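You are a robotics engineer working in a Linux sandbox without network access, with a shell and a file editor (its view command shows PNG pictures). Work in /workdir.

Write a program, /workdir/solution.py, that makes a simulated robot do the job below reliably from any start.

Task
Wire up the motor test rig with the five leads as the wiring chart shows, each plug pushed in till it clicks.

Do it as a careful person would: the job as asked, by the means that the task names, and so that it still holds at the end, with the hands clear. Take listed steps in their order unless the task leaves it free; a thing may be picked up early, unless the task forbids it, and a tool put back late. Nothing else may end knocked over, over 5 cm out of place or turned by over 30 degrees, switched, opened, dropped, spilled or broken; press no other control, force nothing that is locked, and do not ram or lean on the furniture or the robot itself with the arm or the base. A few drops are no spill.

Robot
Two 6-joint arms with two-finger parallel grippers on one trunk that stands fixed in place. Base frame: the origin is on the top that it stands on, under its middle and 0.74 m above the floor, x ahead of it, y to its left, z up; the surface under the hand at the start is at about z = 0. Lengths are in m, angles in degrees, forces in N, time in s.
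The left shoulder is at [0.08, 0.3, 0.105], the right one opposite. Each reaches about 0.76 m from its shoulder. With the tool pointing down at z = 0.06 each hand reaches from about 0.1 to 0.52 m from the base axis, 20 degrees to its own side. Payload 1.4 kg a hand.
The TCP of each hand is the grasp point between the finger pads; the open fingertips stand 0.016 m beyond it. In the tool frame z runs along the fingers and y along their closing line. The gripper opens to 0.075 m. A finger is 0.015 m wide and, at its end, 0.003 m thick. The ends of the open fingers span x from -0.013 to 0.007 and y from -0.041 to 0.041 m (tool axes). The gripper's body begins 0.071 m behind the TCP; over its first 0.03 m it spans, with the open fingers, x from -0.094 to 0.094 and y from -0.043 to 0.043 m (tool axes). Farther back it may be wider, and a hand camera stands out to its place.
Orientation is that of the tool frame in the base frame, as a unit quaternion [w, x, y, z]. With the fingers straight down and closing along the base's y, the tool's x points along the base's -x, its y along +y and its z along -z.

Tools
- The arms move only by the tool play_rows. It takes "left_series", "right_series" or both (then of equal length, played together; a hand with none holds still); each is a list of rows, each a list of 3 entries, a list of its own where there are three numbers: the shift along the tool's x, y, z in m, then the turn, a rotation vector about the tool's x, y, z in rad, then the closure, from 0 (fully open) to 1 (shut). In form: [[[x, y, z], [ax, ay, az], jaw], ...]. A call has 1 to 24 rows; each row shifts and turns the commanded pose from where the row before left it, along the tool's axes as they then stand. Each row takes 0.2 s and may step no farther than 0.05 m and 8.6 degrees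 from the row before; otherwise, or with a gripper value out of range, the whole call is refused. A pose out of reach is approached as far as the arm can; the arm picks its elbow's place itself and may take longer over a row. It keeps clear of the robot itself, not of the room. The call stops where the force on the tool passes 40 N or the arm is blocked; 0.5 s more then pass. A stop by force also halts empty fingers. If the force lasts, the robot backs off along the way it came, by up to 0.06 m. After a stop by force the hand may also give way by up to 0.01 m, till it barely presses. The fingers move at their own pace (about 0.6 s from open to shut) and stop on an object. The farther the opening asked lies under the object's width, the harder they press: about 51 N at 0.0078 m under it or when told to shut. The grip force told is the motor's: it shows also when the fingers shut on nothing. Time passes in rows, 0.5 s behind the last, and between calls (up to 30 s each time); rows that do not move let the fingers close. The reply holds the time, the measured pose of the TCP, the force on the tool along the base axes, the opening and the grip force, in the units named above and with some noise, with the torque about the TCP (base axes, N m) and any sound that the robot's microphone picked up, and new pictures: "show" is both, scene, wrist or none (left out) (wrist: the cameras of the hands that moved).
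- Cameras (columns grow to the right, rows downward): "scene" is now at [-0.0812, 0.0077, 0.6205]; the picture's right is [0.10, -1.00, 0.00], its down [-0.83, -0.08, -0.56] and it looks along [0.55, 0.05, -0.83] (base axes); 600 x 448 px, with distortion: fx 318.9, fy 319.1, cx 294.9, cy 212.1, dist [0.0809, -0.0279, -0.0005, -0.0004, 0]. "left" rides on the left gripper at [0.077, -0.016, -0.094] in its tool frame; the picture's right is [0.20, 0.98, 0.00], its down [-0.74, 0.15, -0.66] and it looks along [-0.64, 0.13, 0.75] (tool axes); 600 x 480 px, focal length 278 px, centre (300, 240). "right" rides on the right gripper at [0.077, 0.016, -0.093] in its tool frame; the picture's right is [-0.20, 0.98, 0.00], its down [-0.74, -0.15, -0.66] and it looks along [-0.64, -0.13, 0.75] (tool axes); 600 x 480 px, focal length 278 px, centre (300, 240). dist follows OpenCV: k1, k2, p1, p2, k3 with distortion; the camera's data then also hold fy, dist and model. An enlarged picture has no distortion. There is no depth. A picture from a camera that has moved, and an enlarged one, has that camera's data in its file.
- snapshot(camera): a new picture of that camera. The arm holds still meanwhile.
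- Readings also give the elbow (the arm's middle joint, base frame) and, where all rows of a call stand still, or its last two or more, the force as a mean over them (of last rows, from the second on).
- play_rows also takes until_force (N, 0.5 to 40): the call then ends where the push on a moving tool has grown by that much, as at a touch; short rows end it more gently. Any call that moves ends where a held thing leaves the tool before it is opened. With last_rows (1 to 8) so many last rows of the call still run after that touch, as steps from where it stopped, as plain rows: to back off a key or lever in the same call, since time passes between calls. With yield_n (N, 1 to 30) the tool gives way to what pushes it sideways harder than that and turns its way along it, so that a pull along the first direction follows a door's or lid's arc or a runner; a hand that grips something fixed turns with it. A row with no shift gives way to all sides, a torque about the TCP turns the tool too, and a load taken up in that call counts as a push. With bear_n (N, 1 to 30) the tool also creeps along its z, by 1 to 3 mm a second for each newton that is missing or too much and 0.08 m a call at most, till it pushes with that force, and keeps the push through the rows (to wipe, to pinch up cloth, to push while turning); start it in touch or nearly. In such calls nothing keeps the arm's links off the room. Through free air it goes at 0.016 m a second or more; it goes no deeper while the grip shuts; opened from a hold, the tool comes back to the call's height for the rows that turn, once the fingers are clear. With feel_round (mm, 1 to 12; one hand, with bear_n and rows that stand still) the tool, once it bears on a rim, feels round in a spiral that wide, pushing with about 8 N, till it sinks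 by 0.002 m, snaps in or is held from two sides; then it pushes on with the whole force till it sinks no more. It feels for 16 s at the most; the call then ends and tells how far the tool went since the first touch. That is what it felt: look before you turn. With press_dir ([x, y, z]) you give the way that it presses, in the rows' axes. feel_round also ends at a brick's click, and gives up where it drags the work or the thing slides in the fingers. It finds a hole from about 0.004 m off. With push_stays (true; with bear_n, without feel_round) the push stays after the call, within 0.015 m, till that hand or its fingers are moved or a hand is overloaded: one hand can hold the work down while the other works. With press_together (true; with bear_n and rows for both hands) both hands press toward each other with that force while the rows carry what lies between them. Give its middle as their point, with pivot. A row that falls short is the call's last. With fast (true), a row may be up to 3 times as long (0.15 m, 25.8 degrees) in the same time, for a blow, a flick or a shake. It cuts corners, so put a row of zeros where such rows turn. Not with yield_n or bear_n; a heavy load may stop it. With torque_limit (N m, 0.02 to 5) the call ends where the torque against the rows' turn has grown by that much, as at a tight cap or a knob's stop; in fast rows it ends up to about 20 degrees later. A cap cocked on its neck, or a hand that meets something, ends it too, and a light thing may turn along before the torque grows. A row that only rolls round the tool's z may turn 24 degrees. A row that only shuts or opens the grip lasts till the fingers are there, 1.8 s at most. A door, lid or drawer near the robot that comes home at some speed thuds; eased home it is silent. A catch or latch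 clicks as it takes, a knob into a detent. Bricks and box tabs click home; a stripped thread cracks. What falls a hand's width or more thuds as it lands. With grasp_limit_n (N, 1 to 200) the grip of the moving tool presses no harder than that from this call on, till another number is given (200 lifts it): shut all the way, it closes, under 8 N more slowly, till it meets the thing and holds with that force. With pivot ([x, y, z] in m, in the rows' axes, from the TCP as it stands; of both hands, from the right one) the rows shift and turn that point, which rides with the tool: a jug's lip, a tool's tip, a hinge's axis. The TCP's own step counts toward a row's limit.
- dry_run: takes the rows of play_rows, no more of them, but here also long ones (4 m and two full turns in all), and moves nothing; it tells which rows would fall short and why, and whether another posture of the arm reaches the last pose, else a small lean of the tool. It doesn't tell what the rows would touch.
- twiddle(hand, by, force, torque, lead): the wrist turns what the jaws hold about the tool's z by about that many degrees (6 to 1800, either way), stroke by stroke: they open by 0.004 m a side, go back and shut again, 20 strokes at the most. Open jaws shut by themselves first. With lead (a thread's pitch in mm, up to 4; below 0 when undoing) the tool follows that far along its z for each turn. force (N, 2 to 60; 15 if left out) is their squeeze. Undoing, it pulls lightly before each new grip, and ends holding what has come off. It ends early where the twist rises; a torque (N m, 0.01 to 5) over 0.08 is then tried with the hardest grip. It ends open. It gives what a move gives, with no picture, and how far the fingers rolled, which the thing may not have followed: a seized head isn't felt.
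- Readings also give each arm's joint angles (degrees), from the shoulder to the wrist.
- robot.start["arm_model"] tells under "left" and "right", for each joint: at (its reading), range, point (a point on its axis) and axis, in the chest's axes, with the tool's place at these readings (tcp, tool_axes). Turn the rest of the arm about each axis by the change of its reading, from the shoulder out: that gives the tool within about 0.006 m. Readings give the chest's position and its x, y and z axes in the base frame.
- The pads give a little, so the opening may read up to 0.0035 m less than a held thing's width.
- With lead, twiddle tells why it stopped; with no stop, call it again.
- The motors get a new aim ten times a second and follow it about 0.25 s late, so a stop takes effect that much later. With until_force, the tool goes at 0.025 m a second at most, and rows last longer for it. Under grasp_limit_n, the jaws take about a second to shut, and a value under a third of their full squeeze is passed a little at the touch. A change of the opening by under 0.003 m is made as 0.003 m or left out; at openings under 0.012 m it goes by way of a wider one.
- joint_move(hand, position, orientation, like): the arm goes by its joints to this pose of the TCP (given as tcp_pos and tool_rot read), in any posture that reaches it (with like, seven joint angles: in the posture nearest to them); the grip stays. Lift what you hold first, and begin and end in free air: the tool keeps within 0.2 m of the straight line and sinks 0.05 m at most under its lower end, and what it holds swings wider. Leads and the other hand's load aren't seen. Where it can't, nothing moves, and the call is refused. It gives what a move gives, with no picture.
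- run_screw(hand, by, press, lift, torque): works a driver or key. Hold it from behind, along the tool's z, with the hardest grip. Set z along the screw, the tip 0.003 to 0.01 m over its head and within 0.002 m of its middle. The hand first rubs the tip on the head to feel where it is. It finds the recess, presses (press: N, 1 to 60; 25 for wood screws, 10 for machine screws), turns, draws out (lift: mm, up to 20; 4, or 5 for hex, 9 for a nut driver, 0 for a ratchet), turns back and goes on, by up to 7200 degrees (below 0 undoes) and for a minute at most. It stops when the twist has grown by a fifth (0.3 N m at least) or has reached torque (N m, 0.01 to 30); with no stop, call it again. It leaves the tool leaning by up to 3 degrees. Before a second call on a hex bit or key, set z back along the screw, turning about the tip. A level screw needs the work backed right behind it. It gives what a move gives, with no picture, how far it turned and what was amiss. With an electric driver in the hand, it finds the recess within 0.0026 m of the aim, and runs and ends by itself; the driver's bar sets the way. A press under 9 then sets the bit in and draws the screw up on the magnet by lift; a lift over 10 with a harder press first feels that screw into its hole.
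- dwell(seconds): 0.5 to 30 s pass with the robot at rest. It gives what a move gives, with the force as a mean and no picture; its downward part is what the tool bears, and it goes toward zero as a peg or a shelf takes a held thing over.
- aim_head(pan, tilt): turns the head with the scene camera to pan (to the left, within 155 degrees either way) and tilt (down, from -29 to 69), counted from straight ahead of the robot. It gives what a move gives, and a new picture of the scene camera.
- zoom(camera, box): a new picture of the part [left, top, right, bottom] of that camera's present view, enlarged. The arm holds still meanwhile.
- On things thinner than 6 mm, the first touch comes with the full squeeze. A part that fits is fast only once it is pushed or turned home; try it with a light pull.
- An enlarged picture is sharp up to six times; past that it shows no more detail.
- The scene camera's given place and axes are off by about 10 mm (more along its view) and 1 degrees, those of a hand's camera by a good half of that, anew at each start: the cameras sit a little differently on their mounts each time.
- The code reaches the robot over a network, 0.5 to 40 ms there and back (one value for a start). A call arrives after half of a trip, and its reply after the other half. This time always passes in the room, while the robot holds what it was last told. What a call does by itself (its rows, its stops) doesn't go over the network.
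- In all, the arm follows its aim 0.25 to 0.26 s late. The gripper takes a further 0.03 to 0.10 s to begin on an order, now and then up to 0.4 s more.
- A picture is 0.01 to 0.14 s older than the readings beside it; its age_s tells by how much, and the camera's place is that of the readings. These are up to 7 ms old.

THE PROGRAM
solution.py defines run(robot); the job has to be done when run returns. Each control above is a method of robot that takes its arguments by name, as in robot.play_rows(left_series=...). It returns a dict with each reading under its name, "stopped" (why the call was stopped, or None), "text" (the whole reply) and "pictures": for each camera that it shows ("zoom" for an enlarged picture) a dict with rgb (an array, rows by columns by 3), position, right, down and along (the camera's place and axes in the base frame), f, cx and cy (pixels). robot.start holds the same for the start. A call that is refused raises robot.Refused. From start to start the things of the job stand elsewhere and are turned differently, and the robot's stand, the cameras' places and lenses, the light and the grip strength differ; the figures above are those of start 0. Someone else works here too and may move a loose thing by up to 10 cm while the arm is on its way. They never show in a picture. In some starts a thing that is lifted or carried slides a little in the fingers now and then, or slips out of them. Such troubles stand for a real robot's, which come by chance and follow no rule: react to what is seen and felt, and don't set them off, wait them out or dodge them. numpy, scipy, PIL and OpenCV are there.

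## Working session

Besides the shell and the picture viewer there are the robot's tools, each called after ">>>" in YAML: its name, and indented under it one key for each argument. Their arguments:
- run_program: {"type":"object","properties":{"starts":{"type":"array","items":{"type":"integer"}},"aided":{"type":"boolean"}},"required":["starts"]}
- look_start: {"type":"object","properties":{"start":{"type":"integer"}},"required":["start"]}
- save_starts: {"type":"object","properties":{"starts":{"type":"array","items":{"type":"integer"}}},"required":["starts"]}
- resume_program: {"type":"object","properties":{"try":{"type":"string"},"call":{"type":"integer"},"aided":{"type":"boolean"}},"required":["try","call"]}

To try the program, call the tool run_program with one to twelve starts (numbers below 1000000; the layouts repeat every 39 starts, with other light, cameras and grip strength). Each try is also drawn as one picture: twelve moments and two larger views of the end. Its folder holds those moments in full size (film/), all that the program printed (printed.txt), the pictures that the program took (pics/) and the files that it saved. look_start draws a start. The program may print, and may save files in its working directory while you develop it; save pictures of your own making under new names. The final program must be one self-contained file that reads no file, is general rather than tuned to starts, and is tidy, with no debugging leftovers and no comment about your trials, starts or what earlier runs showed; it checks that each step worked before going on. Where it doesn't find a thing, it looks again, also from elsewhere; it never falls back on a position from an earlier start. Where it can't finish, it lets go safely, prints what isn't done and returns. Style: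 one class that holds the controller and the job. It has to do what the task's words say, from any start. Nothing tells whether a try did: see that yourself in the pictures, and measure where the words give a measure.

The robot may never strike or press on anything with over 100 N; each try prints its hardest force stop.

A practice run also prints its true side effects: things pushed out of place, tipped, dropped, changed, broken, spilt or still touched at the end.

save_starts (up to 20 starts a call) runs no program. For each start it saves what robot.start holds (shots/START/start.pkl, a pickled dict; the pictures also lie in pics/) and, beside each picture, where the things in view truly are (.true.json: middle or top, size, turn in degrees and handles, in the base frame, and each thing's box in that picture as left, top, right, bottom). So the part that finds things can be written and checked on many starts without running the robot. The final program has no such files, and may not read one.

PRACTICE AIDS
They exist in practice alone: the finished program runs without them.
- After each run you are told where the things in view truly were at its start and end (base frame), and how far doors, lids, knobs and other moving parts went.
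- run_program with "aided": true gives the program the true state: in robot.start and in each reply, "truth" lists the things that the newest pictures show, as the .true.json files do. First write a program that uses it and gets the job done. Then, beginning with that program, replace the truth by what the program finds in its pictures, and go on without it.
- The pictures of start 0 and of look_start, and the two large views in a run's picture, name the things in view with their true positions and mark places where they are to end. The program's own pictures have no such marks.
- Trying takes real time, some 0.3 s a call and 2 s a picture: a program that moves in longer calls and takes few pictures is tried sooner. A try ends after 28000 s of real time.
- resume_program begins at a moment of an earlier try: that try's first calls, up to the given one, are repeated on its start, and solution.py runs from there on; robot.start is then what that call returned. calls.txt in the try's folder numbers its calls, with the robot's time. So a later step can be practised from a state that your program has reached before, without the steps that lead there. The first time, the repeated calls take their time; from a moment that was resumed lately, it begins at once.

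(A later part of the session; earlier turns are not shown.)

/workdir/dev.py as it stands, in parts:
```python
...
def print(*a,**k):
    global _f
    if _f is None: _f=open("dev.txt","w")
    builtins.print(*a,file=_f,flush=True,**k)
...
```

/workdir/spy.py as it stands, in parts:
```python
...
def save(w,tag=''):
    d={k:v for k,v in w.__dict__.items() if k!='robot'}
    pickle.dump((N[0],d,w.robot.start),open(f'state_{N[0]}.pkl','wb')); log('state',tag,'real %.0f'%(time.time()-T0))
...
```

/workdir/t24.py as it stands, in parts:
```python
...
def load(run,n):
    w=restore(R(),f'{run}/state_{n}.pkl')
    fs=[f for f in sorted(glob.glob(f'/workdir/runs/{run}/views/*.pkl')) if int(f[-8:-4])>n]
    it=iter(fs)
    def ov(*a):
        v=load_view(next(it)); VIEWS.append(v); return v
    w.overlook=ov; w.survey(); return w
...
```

View /workdir/runs/060_start1022/film.png

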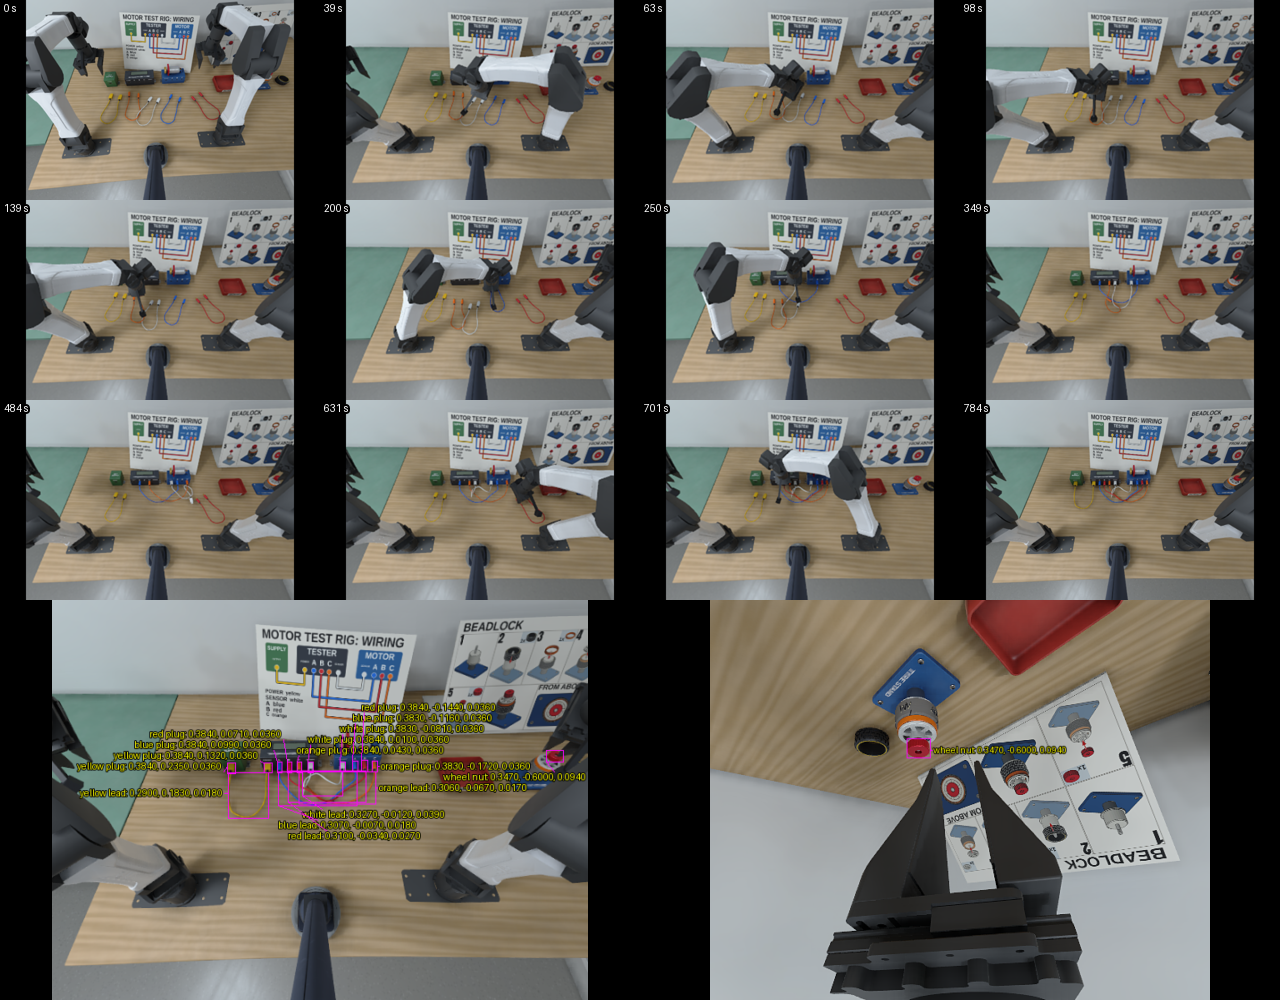

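```bash
cd /workdir && head -30 runs/060_start1001/calls.txt | cut -c1-220; echo ...; for d in runs/060_*; do echo "$d calls $(wc -l < $d/calls.txt) click $(grep -ci click $d/calls.txt) thud $(grep -ci thud $d/calls.txt)"; done; grep -n "def " solution.py | sed -n 1,140p
```

```text
1 1.1 s joint_move
2 2.6 s play_rows
3 2.7 s zoom
4 4.2 s play_rows
5 4.3 s zoom
6 7.2 s play_rows
7 8.3 s joint_move
8 9.8 s play_rows
9 9.9 s zoom
10 11.4 s play_rows
11 11.5 s zoom
12 14.5 s play_rows
13 15.6 s aim_head
14 15.7 s zoom
15 15.7 s zoom
16 15.8 s zoom
17 16.0 s zoom
18 16.1 s zoom
19 16.1 s zoom
20 16.2 s zoom
21 19.6 s play_rows
22 19.6 s zoom
23 23.6 s play_rows
24 27.4 s play_rows
25 27.4 s zoom
26 32.1 s play_rows
27 32.1 s zoom
28 32.2 s zoom
29 32.2 s zoom
30 34.5 s dry_run
...
runs/060_start1001 calls 418 click 0 thud 0
runs/060_start1004 calls 495 click 0 thud 0
runs/060_start1007 calls 492 click 0 thud 0
runs/060_start1010 calls 470 click 0 thud 0
runs/060_start1013 calls 406 click 0 thud 0
runs/060_start1016 calls 541 click 0 thud 0
runs/060_start1019 calls 552 click 0 thud 0
runs/060_start1022 calls 748 click 0 thud 0
runs/060_start1025 calls 596 click 0 thud 0
runs/060_start1028 calls 525 click 0 thud 0
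runs/060_start1031 calls 456 click 0 thud 0
runs/060_start1034 calls 461 click 0 thud 0
87:def pose(rot=np.eye(3), pos=(0, 0, 0)):
93:def shift(pos):
97:def inverse(t):
101:def apply(t, points):
105:def turn(vector):
109:def turn_of(rot):
113:def unit(v):
117:def ramp(x, low, high):
121:def nudged(start, pivot, delta):
127:def twist(start, end):
131:def waypoints(start, ends, step, angle):
141:def heading(t):
145:def levelled(t):
149:def hand_pose(pos, yaw=0.0, tilt=0.0):
154:def on_edge(plug):
158:def section(plug, colour):
163:def grip_pose(plug, colour, grip=REAR_GRIP):
171:def seat_of(socket):
175:def plug_for(socket):
179:def nose_of(colour):
183:def hand_points(opening):
191:def clearance(points, boxes):
199:def make_chain(start, hand):
209:def forward(chain, joints):
220:def joints_for(chain, tool, joints):
232:def joints_within(chain, tool, joints):
241:def slack(chain, tool):
249:def find_white(bench):
255:def likeness(rgb, white, look):
273:def make_view(picture, white, correction=np.eye(4)):
282:def project(view, points):
286:def pixels(view, frame, points):
291:def in_picture(view, uv, margin=0.0):
296:def sample(image, uv):
301:def best_peak(response, offsets):
310:def point_marks(view, points, found, weight, owner):
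316:def solve_pose(marks, start, pivot, sigma, delta, tolerance):
339:def on_face(y, z):
344:def face_patch(view, rig, y, z, half, step=TEXEL):
351:def learn_labels(views, rig):
367:def match_label(view, rig, label, search):
380:def peaks_of(score, least, size=21):
385:def landmark_candidates(view, rig, labels, rims, reach):
414:def match_landmarks(view, rig, labels, rims, reach):
440:def label_marks(view, rig, labels, search):
456:def rim_outline(plug):
468:def edge_marks(view, rig, rims, search):
509:def refine_rig(views, start, labels, rims, pivot, sigma, delta):
523:def fit_rig(views, start, labels, rims, pivot, sigma, reach):
535:def lathe(*rings):
540:def block(back, front, width, height, radius=0.0):
547:def plug_parts(colour):
563:def hull_of(view, frame, vertices):
573:def outside(hull, uv):
578:def behind_fingers(view, points):
591:def edge_gate(inner, outer, white, look, colour):
603:def plug_marks(view, plug, colour, search):
643:def fit_plug(view, start, colour, sigma, searches):
656:def plug_probes(colour):
668:def spot_plugs(view, rig, colour, centre, half):
702:def upright(plug, colour):
710:def toppled(plug, colour):
716:def fit_spot(view, spot, colour, sigma, searches):
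725:def centred(view, plug, colour, reach):
742:def best_fit(view, start, colour, sigma, reach=0.0):
754:def loose_plugs(view, rig, colour, centre, half, least):
768:def distinct(found, count):
777:def hanging_height(x):
782:def trace_lead(views, rig, colour, hanging):
800:def pieces_of(view, colour, other):
808:def underpasses(view, rig, colour, other):
821:def find_clutter(views, rig):
833:def shows_plug(view, plug, colour):
840:def shows_rim(view, rig, socket):
846:def find_fingertips(views):
868:def along(plug, xs):
873:def sockets_of(colour):
877:def stub_of(socket, length=52 * MM):
883:def wired_course(colour):
892:def finger_gap(plug, colour, points, grip=REAR_GRIP):
902:def crowding(plug, colour, points, grip=REAR_GRIP):
907:def overlap(plug, points, grip):
913:def exposure(plug, end, other):
921:def settled(plug, socket):
929:def strain(plug, other):
934:def crossing(plug, other, side):
942:    def __init__(self, robot):
959:    def call(self, control, **arguments):
967:    def take_readings(self, reply):
975:    def play(self, arm, aims, step=0.04):
991:    def go(self, arm, *path, step=0.04):
1008:    def set_opening(self, arm, opening):
1012:    def reset_aim(self, arm, tool):
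1018:    def park(self, arm):
1031:    def zoom(self, camera, uv, power, size):
1036:    def look(self, arm, point, power):
1046:    def overlook(self, point, power):
1051:    def calibrate_camera(self, arm):
1072:    def find_rig(self):
1089:    def placed(self, arm, target):
1094:    def whereabouts(self, arm, reading):
1097:    def expect_rig(self, arm):
1100:    def locate_rig(self, arm, socket, trust):
1107:    def open_sockets(self, colour=None):
1110:    def track_rig(self, arm, socket, power, doubt, reach):
1119:    def survey(self):
1142:    def inspect(self, socket):
1148:    def look_closer(self, lead):
1159:    def search(self, lead):
1173:    def room(self, tool, opening):
1178:    def reaches(self, arm, tools):
1187:    def can_go_down(self, arm, tool, colour, doubt=7 * MM):
1193:    def serves(self, arm, socket):
1198:    def arms_for(self, y):
1201:    def other_cords(self, lead):
1204:    def ends_of(self, lead):
1218:    def upset(self, end):
1230:    def wired_cords(self):
1233:    def plan(self, leads):
1235:        def cost(end, order):
1239:        def total(order):
1258:    def endangered(self, beginnings):
1270:    def hooked(self, lead):
1292:    def choose_move(self, ends, waiting):
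1312:    def places_for(self, end):
1337:    def drop_off(self, arm):
1354:    def sight_plug(self, arm, plug, colour):
1367:    def follow_plug(self, arm, plug, colour):
1377:    def fetch(self, arm, end, grip):
1405:    def lift(self, arm, plug):
1416:    def check_hold(self, arm):
1427:    def deepen(self, arm, by):
1433:    def way_out(self, arm):
1438:    def lay_down(self, arm):
1447:    def let_go(self, arm):
1454:    def tool_for(self, arm, socket, tip):
1458:    def tip_of(self, arm, socket):
1461:    def tip_jacobian(self, arm):
1467:    def bear(self, arm, steps):
1480:    def touch(self, arm, socket, spot):
```

```bash
cd /workdir && sed -n 1119,1160p solution.py; sed -n 1467,1642p solution.py; ls runs/060_start1001/pics | head -60 | tr '\n' ' '; awk '{print $4}' runs/060_start1001/calls.txt | sort | uniq -c
```

```text
    def survey(self):
        """Looks which plugs are in their sockets, where the others lie, and where the cords run.

        A plug that a cord has come to hide in part is taken to lie as before, as long as its colour still shows there.
        """
        centres = [(-0.1, y) for y in (0.17, -0.03, -0.25)]
        views = [self.overlook(apply(self.rig, (*centre, 0)), 2.6) for centre in centres]
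        self.seated = {s for s in self.seated if any(shows_plug(v, self.rig @ seat_of(s), SOCKETS[s][1]) for v in views)
                       and not any(shows_rim(v, self.rig, s) for v in views)}
        if not self.open_sockets():
            self.seated = {socket for socket in SOCKETS if not any(plug[0, 3] < -3.2 * MM for plug in self.inspect(socket))}
        self.clutter = find_clutter(views, self.rig)
        for lead in self.leads:
            count, earlier = len(self.open_sockets(lead.colour)), lead.plugs
            lead.trace = trace_lead(views, self.rig, lead.colour, hanging=count < 2)
            lead.plugs = distinct([found for view, centre in zip(views, centres) if count
                                   for found in loose_plugs(view, self.rig, lead.colour, centre, 0.24, 1.7)], count)
            if lead.tries or len(lead.plugs) < count:
                self.look_closer(lead)
            if len(lead.plugs) < count:
                hidden = [(0, plug) for plug in earlier if any(shows_plug(v, self.rig @ plug, lead.colour) for v in views)]
                lead.plugs = distinct([(1, plug) for plug in lead.plugs] + hidden, count)

    def inspect(self, socket):
        """The pose of the plug in a socket, if a close view of the head's camera shows one there."""
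        seat = self.rig @ seat_of(socket)
        fit = best_fit(self.overlook(apply(seat, MIDDLE), 6), seat, SOCKETS[socket][1], (3, 0.5, 0.3, 2, 3, 4))
        return [inverse(self.rig) @ fit.pose] if fit.agree > 0.65 else []

    def look_closer(self, lead):
        """Looks for a lead's loose plugs in enlarged views. One may also stick in its socket without being home."""
        sockets = self.open_sockets(lead.colour)
        found = [(2.5, plug) for socket in sockets for plug in self.inspect(socket)]
        for centre, power in [(apply(plug, MIDDLE), 6) for plug in lead.plugs] + [((-0.1, y, 0), 3.5) for y in PATCHES]:
            view = self.overlook(apply(self.rig, centre), power)
            found += loose_plugs(view, self.rig, lead.colour, centre, 0.7 / power, 1.55)
            lead.plugs = distinct(found, len(sockets))
            if len(distinct([f for f in found if f[0] > 1.8], len(sockets))) == len(sockets):
                break

    def search(self, lead):
        """Looks for a lead's missing plugs from elsewhere, with the hands' cameras."""
    def bear(self, arm, steps):
        """Plays steps: a tool pose, a forward force at the tip, and the way (1 or -1) that the tip is to go.

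        The joints are springs, so each is aimed beyond its place by what it needs to give that force.
        """
        jacobian = self.tip_jacobian(arm)
        onward, joints, aims = np.linalg.solve(jacobian, np.eye(6)[0]), arm.joints, []
        for tool, force, way in steps:
            before, (joints, _) = joints, joints_for(arm.chain, tool, joints)
            friction = np.tanh((joints - before + way * onward * MM) / (0.1 * DEG)) * arm.lag
            aims.append(forward(arm.chain, joints + arm.sag + friction + force * jacobian[0] / STIFFNESS)[0])
        self.play(arm, aims)

    def touch(self, arm, socket, spot):
        """Sets the nose lightly on the box's face at a spot, and returns where it came to rest."""
        self.go(arm, self.tool_for(arm, socket, spot - 17 * MM * AHEAD))
        self.track_rig(arm, socket, 2, (4, 0.7), 0.012)
        self.check_hold(arm)
        if self.room(inverse(arm.rig) @ self.tool_for(arm, socket, nose_of(arm.held.colour)), arm.opening) < MM:
            raise Setback(f"the {arm.held.colour} plug sits too far back in the fingers")
        self.go(arm, self.tool_for(arm, socket, spot - 7 * MM * AHEAD))
        self.track_rig(arm, socket, 2, (2, 0.7), 0.008)
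        self.bear(arm, [(self.tool_for(arm, socket, spot + x * MM * AHEAD), force, 1)
                        for x, force in ((-3, 0), (-1, 0), (0, 0), (0.5, 1), (0.5, 2), (0.5, 2))])
        self.track_rig(arm, socket, 2, (2, 0.7), 0.008)
        self.deepen(arm, np.clip(-self.tip_of(arm, socket)[0], -4 * MM, 4 * MM))
        return self.tip_of(arm, socket)

    def enter(self, arm, socket, spot):
        """Brings the nose into the socket's mouth, aiming anew by what it missed."""
        trim = np.zeros(3)
        for _ in range(5):
            miss = (self.touch(arm, socket, spot + trim) - spot) * (0, 1, 1)
            if np.linalg.norm(miss) < 1.7 * MM:
                return True
            trim -= 0.4 * np.clip(miss, -3 * MM, 3 * MM)
            self.back_out(arm)
        return False

    def push(self, arm, socket):
        """Pushes straight on in ever harder strokes, till the plug clicks. Gives up if the nose is not in the hole."""
        anchor, axis = self.tool_for(arm, socket, np.zeros(3)), arm.rig[:3, 0]
        start = apply(anchor @ arm.held.pose, nose_of(arm.held.colour))
        self.heard = ""
        for forces in STROKES:
            depth = (apply(arm.tool @ arm.held.pose, nose_of(arm.held.colour)) - start) @ axis
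            try:
                self.bear(arm, [(shift(axis * (depth + MM)) @ anchor, force, 1) for force in forces])
                if not self.clicked():
                    self.track_rig(arm, socket, 2, (3, 0.7), 0.008)
            except Setback as setback:
                if self.clicked() or "blocked" in str(setback):
                    break
                raise
            tip = self.tip_of(arm, socket)
            if self.clicked() or tip[0] < (min(max(forces), 17) - 14) * 0.15 * MM or np.hypot(*tip[1:]) > 3 * MM:
                break
        return self.clicked()

    def clicked(self):
        return "snap" in self.heard or "click" in self.heard

    def back_out(self, arm):
        tool, axis = arm.tool, arm.rig[:3, 0]
        self.bear(arm, [(shift(-k * MM * axis) @ tool, 0, -1) for k in (0, 0, 2, 5, 9, 14, 20, 26)])

    def carry(self, arm, end):
        """Brings the held plug before its socket. It goes high over its partner, so that the cord turns over freely."""
        seat, start = seat_of(end.socket), self.way_out(arm)
        ys = start[1, 3], end.partner[1, 3], (end.partner[1, 3] + seat[1, 3]) / 2
        arch = [shift((-0.07, y, 0.14)) for y in ys] if crossing(seat, end.partner, end.side) > ABREAST else []
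        plugs = arch + [seat @ shift(tip - nose_of(end.lead.colour)) for tip in np.array([(-50, 0, 35), (-42, 0, 15)]) * MM]
        self.go(arm, *(self.placed(arm, tool) for tool in [start] + [plug @ inverse(arm.held.pose) for plug in plugs]))

    def plug_in(self, arm, end):
        socket = end.socket
        self.check_hold(arm)
        self.carry(arm, end)
        self.locate_rig(arm, socket, 0.4)
        for spot in np.array([(0, 0, 0.5), (0, 0, 1.5), (0, 0, -0.7), (0, 0, 0.5)]) * MM:
            if self.enter(arm, socket, spot):
                if self.push(arm, socket):
                    self.seated.add(socket)
                    arm.held = None
                    self.play(arm, [forward(arm.chain, arm.joints + arm.sag)[0]] * 2)
                    return self.let_go(arm)
                self.back_out(arm)
        raise Setback(f"the {arm.held.colour} plug does not go into {socket}")

    # The job

    def prepare(self, pan):
        """Gets to know both arms' cameras and where the rig stands."""
        for arm in self.arms:
            self.reset_aim(arm, hand_pose((0.3, arm.side * 0.29, 0.15), 0, 5 * DEG))
            self.calibrate_camera(arm)
            self.park(arm)
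        picture = self.call("aim_head", pan=pan, tilt=57)["pictures"]["scene"]
        self.scene = make_view(picture, find_white(picture["rgb"][220:340, 160:440]))
        self.find_rig()
        for arm, socket in zip(self.arms, ("tester A", "tester SENSOR")):
            self.go(arm, self.placed(arm, seat_of(socket) @ hand_pose((-0.08, 0, 0.07), 0, 20 * DEG)))
            self.locate_rig(arm, socket, 1.0)
            self.park(arm)

    def advance(self, lead):
        """Does a lead's next step: one plug goes into its socket, or to a better place on the bench."""
        count = len(self.open_sockets(lead.colour))
        self.search(lead)
        if len(lead.plugs) < count:
            raise Setback(f"a {lead.colour} plug is not in sight")
        end, arm, grip = self.choose_move(self.ends_of(lead), waiting=False)
        self.fetch(arm, end, grip)
        if grip is REAR_GRIP and self.serves(arm, end.socket) and not arm.held.standing:
            self.plug_in(arm, end)
            lead.tries, lead.moves = [], 0
        else:
            self.lay_down(arm)

    def make_way(self, ends):
        """Moves one of these plugs to where it can wait for its turn."""
        lead = ends[0].lead
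        lead.shifts += 1
        end, arm, grip = self.choose_move([end for end in ends if end.lead is lead], waiting=True)
        self.fetch(arm, end, grip)
        self.lay_down(arm)
        lead.tries, lead.moves = [], 0

    def clear_away(self, arm):
        """Lays down what the hand still holds, and takes the hand out of the way."""
        if arm.held and arm.opening > 2 * MM:
            plug = self.whereabouts(arm, arm.tool @ arm.held.pose)
            if plug[0, 3] > -0.025 and abs(plug[2, 3] - SOCKET_Z) < 0.012:
                self.attempt(self.back_out, arm)
            self.attempt(self.lay_down, arm)
        if arm.held or arm.opening < PLUGS["red"].body[1] or arm.tool[2, 3] < 0.04:
            self.attempt(self.let_go, arm)
        if not self.attempt(self.park, arm):
            self.attempt(self.go, arm, hand_pose(arm.tool[:3, 3] + 0.02 * UP, heading(arm.tool) + np.pi))
            self.attempt(self.park, arm)

    def attempt(self, action, *arguments):
        try:
            action(*arguments)
        except (Setback, ValueError, cv2.error) as setback:
            print(setback)
            return False
        return True

    def unfinished(self):
        return [lead for lead in self.leads if self.open_sockets(lead.colour) and lead.setbacks < 8]

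    def step(self):
        """Does the step that the latest survey calls for."""
        beginnings = self.plan(self.unfinished())
        ends = ([] if self.order[0].unhooks else self.endangered(beginnings)) or self.hooked(self.order[0])
        if ends:
            self.make_way(ends)
        else:
            self.order[0].setbacks += not self.attempt(self.advance, self.order[0])

    def run(self):
        if any(self.attempt(self.prepare, pan) for pan in (0, 8, -8)):
            for _ in range(45):
                if self.attempt(self.survey):
                    if not self.unfinished():
                        break
                    self.attempt(self.step)
                for arm in self.arms:
                    self.clear_away(arm)
        if self.open_sockets():
            print("not plugged in:", ", ".join(self.open_sockets()))


def run(robot):
    Wiring(robot).run()
000_left.json 000_left.png 000_right.json 000_right.png 000_scene.json 000_scene.png 003_zoom.json 003_zoom.png 005_zoom.json 005_zoom.png 010_zoom.json 010_zoom.png 012_zoom.json 012_zoom.png 015_scene.json 015_scene.png 016_zoom.json 016_zoom.png 017_zoom.json 017_zoom.png 018_zoom.json 018_zoom.png 019_zoom.json 019_zoom.png 020_zoom.json 020_zoom.png 021_zoom.json 021_zoom.png 022_zoom.json 022_zoom.png 024_zoom.json 024_zoom.png 028_zoom.json 028_zoom.png 031_zoom.json 031_zoom.png 032_zoom.json 032_zoom.png 033_zoom.json 033_zoom.png 037_zoom.json 037_zoom.png 039_zoom.json 039_zoom.png 041_zoom.json 041_zoom.png 043_zoom.json 043_zoom.png 055_zoom.json 055_zoom.png 056_zoom.json 056_zoom.png 057_zoom.json 057_zoom.png 061_zoom.json 061_zoom.png 063_zoom.json 063_zoom.png 065_zoom.json 065_zoom.png       1 aim_head
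     16 dry_run
      2 joint_move
    203 play_rows
    196 zoom
```

```bash
cd /workdir && cat runs/060_start1001/pics/032_zoom.json | head -c 600; echo; cat > strips.py <<'E'
import glob, json, sys, numpy as np
from PIL import Image, ImageDraw
def surveys(d):
    out=[]
    fs=sorted(glob.glob(d+'/pics/*_zoom.json'), key=lambda f:int(f.split('/')[-1].split('_')[0]))
    info=[(int(f.split('/')[-1].split('_')[0]),f,json.load(open(f))) for f in fs]
    sc=json.load(open(d+'/pics/000_scene.json'))
    for i in range(len(info)-2):
        t=info[i:i+3]
        if t[2][0]-t[0][0]==2 and all(j['position'][2]>0.5 for _,_,j in t):
            p=[j['f']/sc['f'] for _,_,j in t]
            if all(2.2<x<3.1 for x in p) and max(p)-min(p)<0.3 and (not out or t[1][0]-out[-1][0]>2): out.append(t[1])
    return out
def proj(j,p):
    d=np.array(p)-j['position']; z=d@j['along']
    return j['cx']+j['f']*(d@j['right'])/z, j['cy']+j['f']*(d@j['down'])/z
dirs=sorted(glob.glob('runs/060_*'))
for page in range(3):
    cols=dirs[page*4:page*4+4]
    S=[surveys(d) for d in cols]
    H=62;W=480
    im=Image.new('RGB',(W*4,H*max(map(len,S))))
    for c,(d,s) in enumerate(zip(cols,S)):
        print(d,len(s))
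        for r,(n,f,j) in enumerate(s):
            p=Image.open(f[:-4]+'png').convert('RGB')
            y=p.height*0.20
            st=p.crop((0,int(y-p.width*H/W/2),p.width,int(y+p.width*H/W/2))).resize((W,H))
            ImageDraw.Draw(st).text((2,2),f'{d[-4:]}/{n}',fill='white')
            im.paste(st,(c*W,r*H))
    im.save(f'strips{page}.png')
E
python3 strips.py
```

```text
{"position": [-0.0819, 0.0001, 0.6194], "right": [0.001, -1.0, 0.0], "down": [-0.8392, -0.0008, -0.5438], "along": [0.5438, 0.0006, -0.8392], "f": 736.8, "cx": 330.5, "cy": 203.9, "age_s": 0.128}
runs/060_start1001 14
runs/060_start1004 13
runs/060_start1007 14
runs/060_start1010 13
runs/060_start1013 12
runs/060_start1016 18
runs/060_start1019 16
runs/060_start1022 28
runs/060_start1025 17
runs/060_start1028 16
runs/060_start1031 16
runs/060_start1034 14
```

View /workdir/strips0.png

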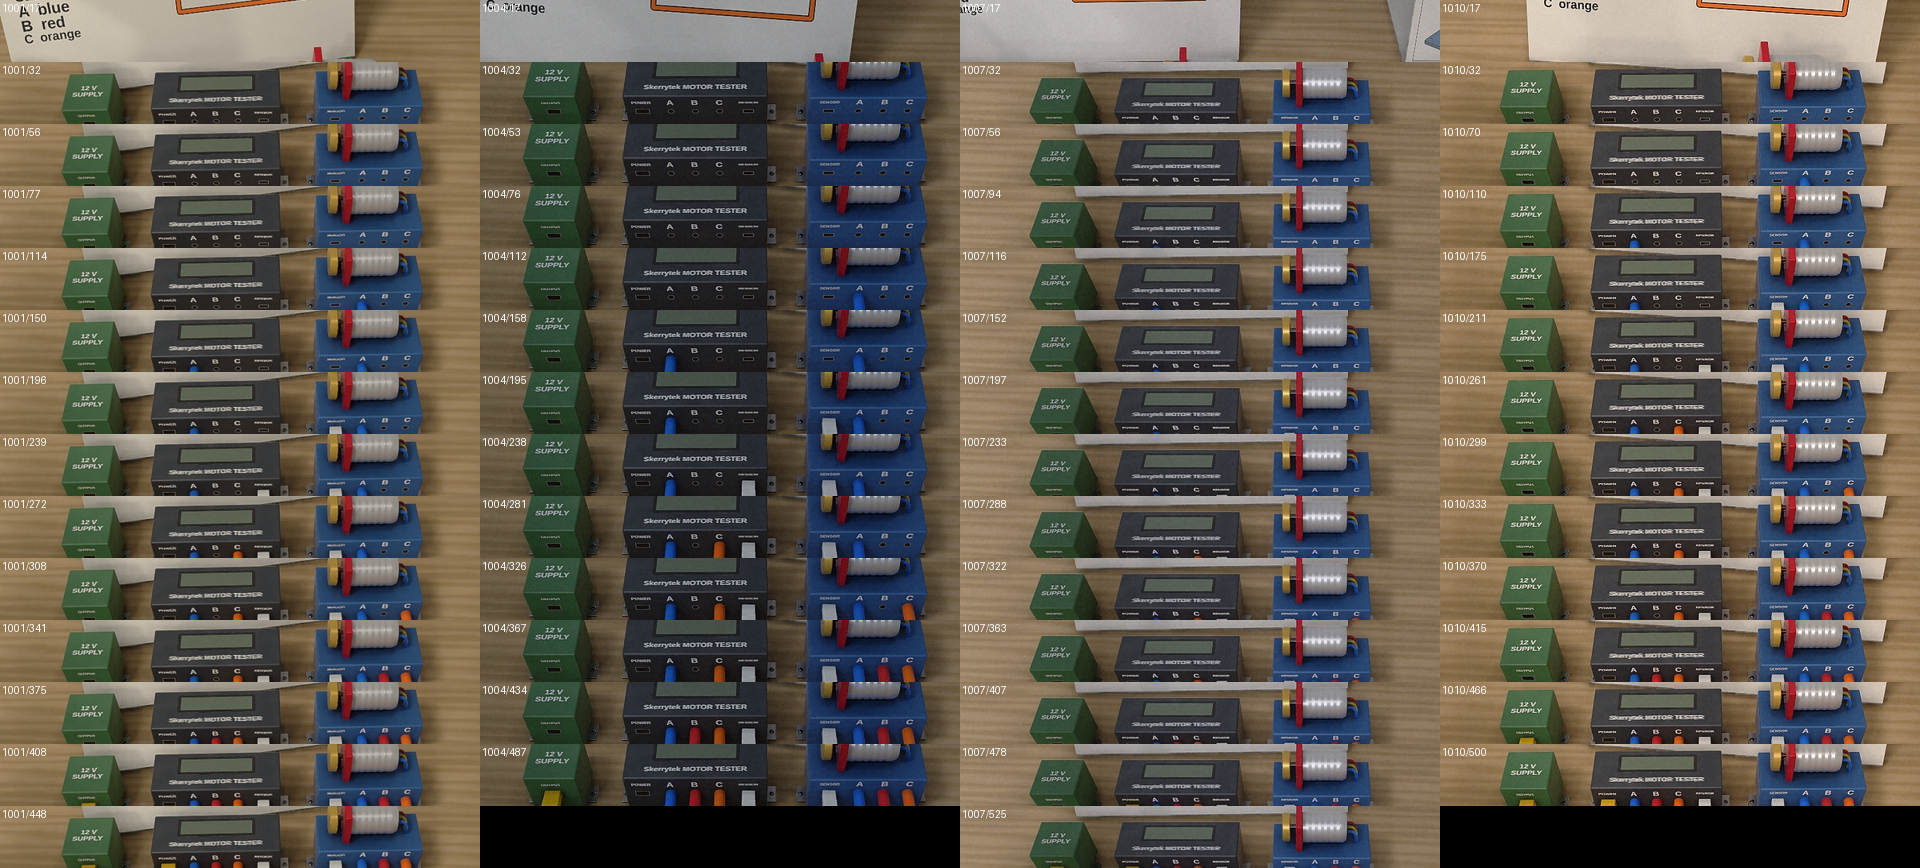

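```bash
cd /workdir && sed -i 's/y=p.height\*0.20/y=p.height*0.30/; s/S=\[surveys(d) for d in cols\]/S=[surveys(d)[1:] for d in cols]/' strips.py && python3 strips.py >/dev/null; ls strips*.png
```

```text
strips0.png
strips1.png
strips2.png
```

View /workdir/strips0.png

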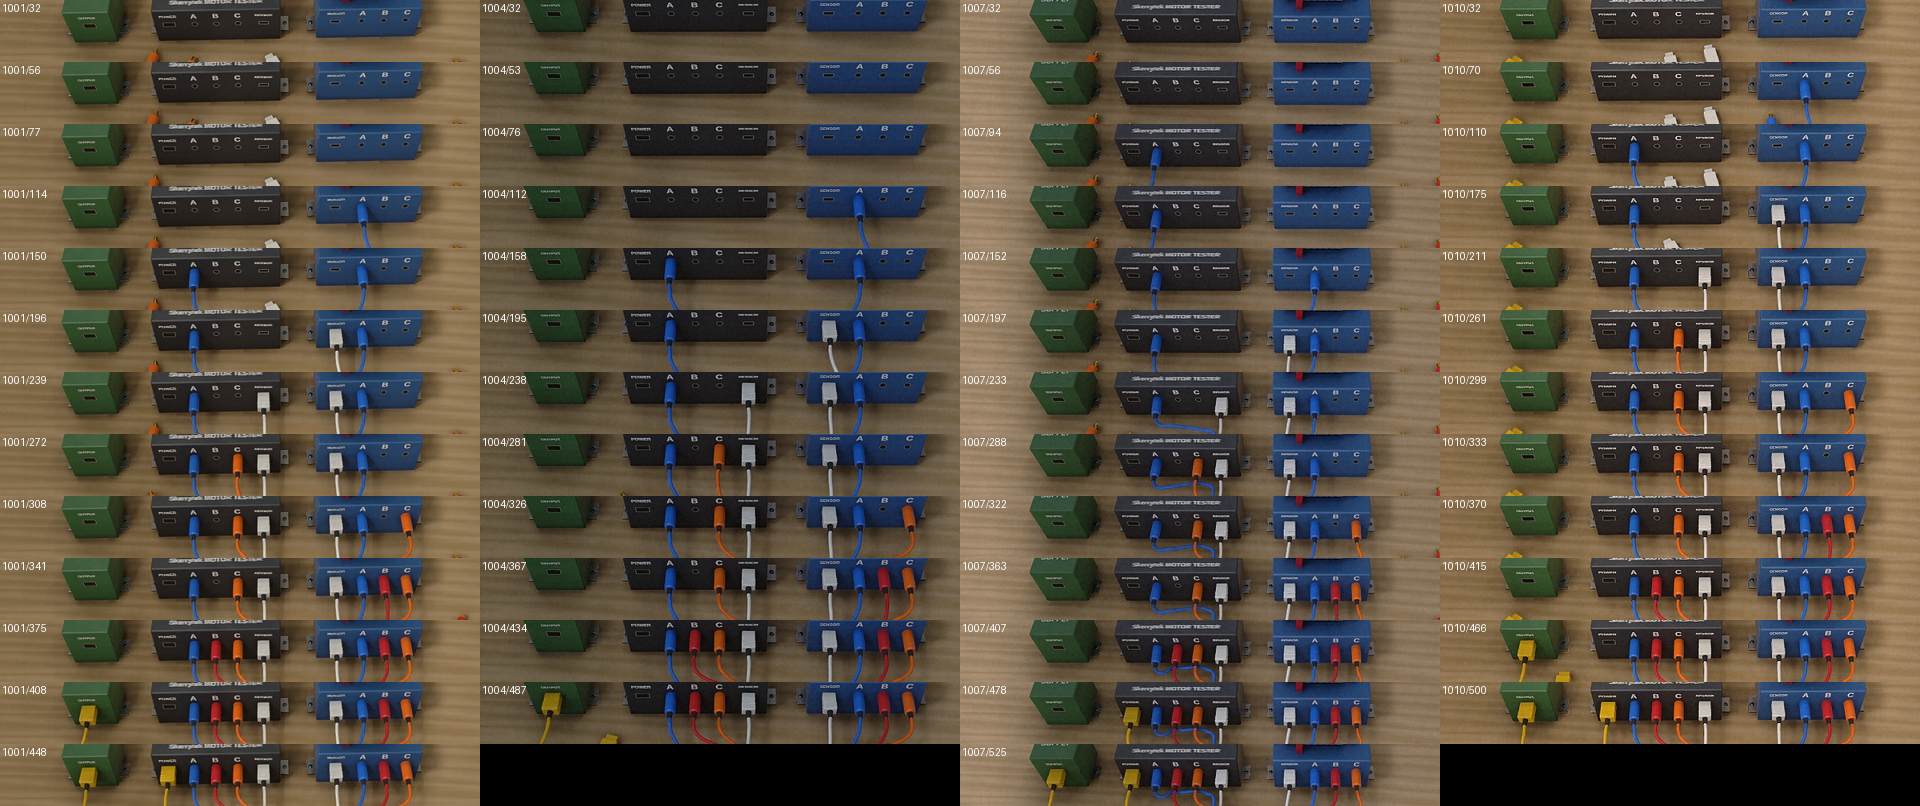

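View /workdir/strips1.png

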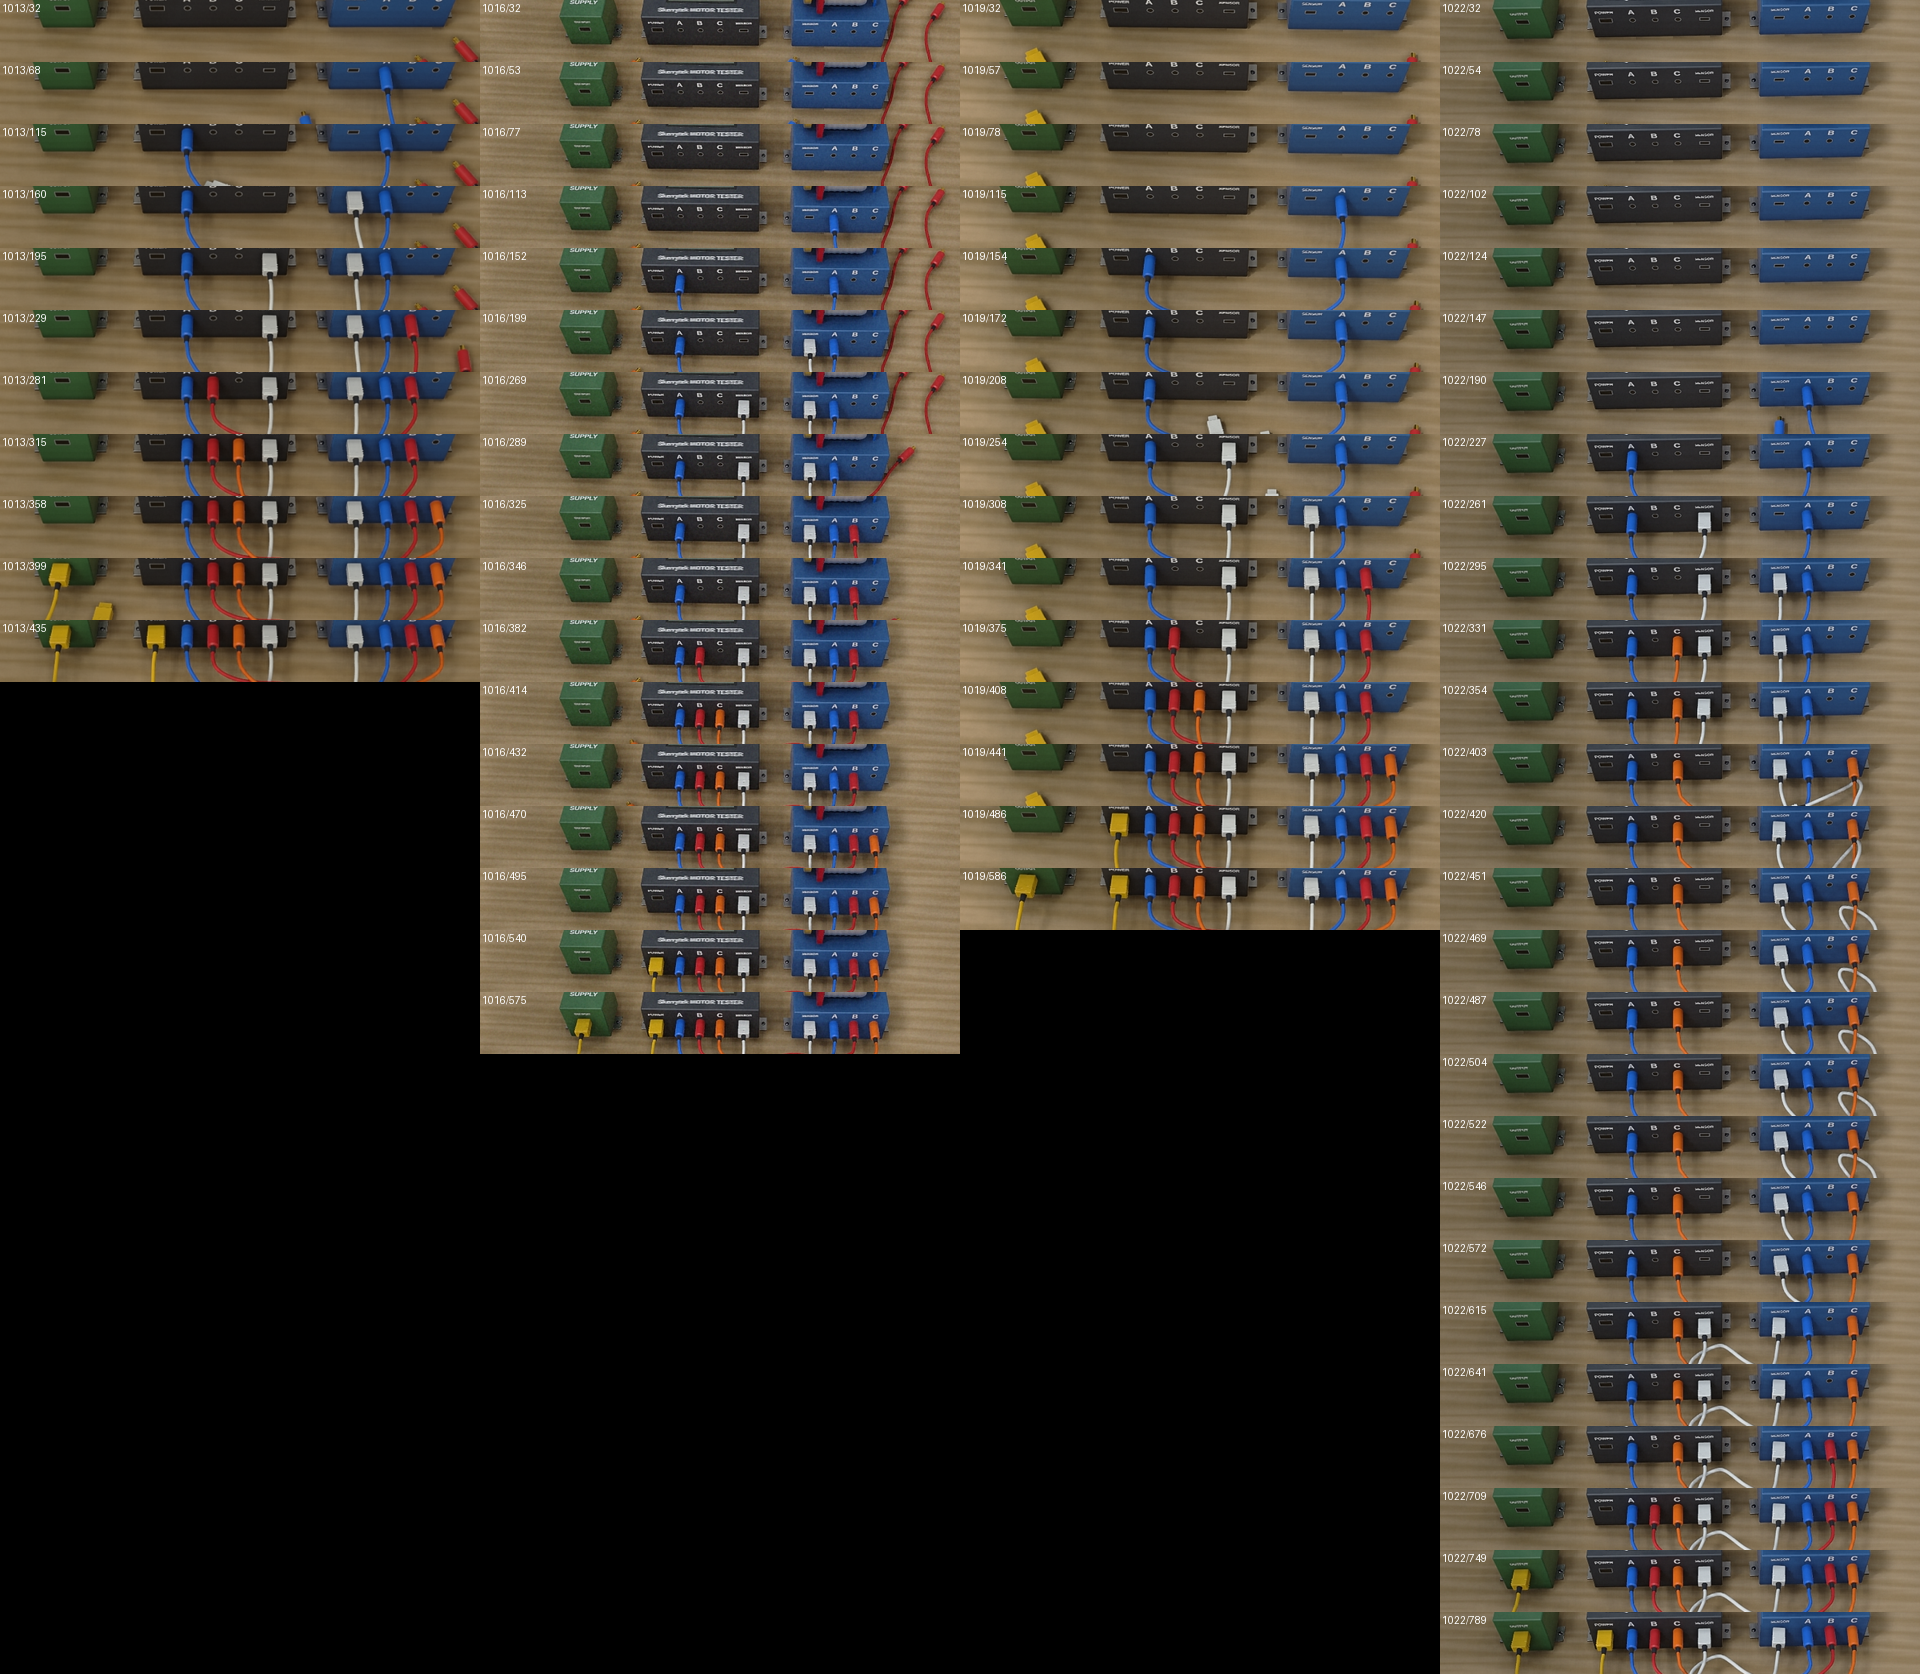

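View /workdir/strips2.png

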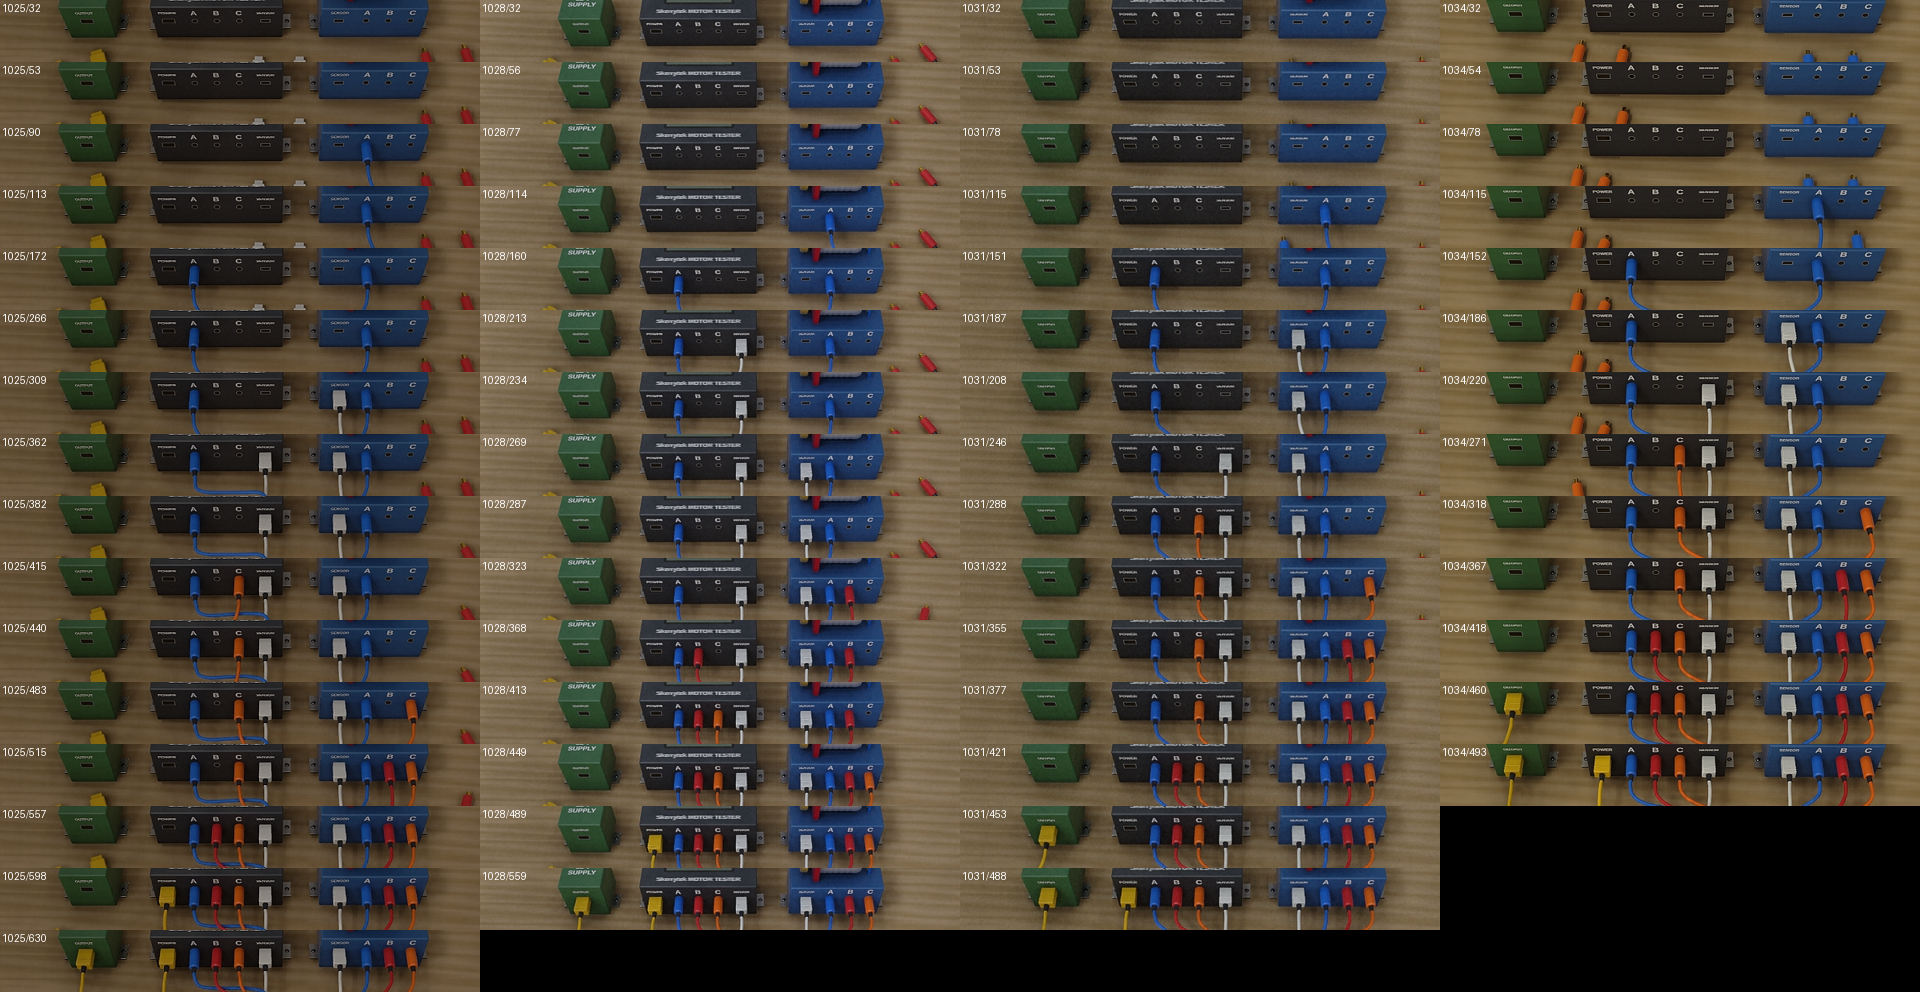

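```bash
cd /workdir && ls runs/060_start1004/pics/*.png | sort -t/ -k4 -n | tail -22 | xargs -n1 basename | tr '\n' ' '; echo; tail -45 runs/060_start1004/calls.txt | awk '{printf "%s:%s ", $1,$4}'; echo; python3 - <<'E'
import glob,json
fs=sorted(glob.glob('/workdir/runs/060_start1004/pics/*_zoom.json'))[-18:]
for f in fs:
    j=json.load(open(f)); print(f[-14:], j['position'], j['f'])
E
```

```text
504_zoom.png 506_zoom.png 508_zoom.png 511_zoom.png 512_zoom.png 514_zoom.png 516_zoom.png 518_zoom.png 520_zoom.png 526_zoom.png 527_zoom.png 529_zoom.png 530_zoom.png 531_zoom.png 532_zoom.png 533_zoom.png 534_zoom.png 535_zoom.png 536_zoom.png 537_zoom.png 538_zoom.png 539_zoom.png 
451:zoom 452:play_rows 453:zoom 454:play_rows 455:play_rows 456:zoom 457:play_rows 458:zoom 459:play_rows 460:zoom 461:zoom 462:play_rows 463:zoom 464:play_rows 465:zoom 466:play_rows 467:play_rows 468:zoom 469:zoom 470:play_rows 471:zoom 472:play_rows 473:zoom 474:play_rows 475:zoom 476:play_rows 477:zoom 478:play_rows 479:play_rows 480:play_rows 481:play_rows 482:play_rows 483:zoom 484:zoom 485:zoom 486:zoom 487:zoom 488:zoom 489:zoom 490:zoom 491:zoom 492:zoom 493:zoom 494:zoom 495:zoom 
/512_zoom.json [0.2263, 0.1201, 0.0823] 1252.6
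/514_zoom.json [0.2354, 0.1209, 0.0825] 556.9
/516_zoom.json [0.2424, 0.1206, 0.0815] 556.9
/518_zoom.json [0.2452, 0.12, 0.0822] 556.9
/520_zoom.json [0.2482, 0.1199, 0.083] 556.9
/526_zoom.json [-0.0818, 0.0001, 0.6194] 838.5
/527_zoom.json [-0.0818, 0.0001, 0.6194] 838.5
/529_zoom.json [-0.0818, 0.0001, 0.6194] 839.3
/530_zoom.json [-0.0818, 0.0001, 0.6194] 1932.6
/531_zoom.json [-0.0818, 0.0001, 0.6194] 1930.5
/532_zoom.json [-0.0818, 0.0001, 0.6194] 1928.4
/533_zoom.json [-0.0818, 0.0001, 0.6194] 1928.4
/534_zoom.json [-0.0818, 0.0001, 0.6194] 1930.5
/535_zoom.json [-0.0818, 0.0001, 0.6194] 1928.4
/536_zoom.json [-0.0818, 0.0001, 0.6194] 1928.4
/537_zoom.json [-0.0818, 0.0001, 0.6194] 1930.5
/538_zoom.json [-0.0818, 0.0001, 0.6194] 1928.4
/539_zoom.json [-0.0818, 0.0001, 0.6194] 1930.5
```

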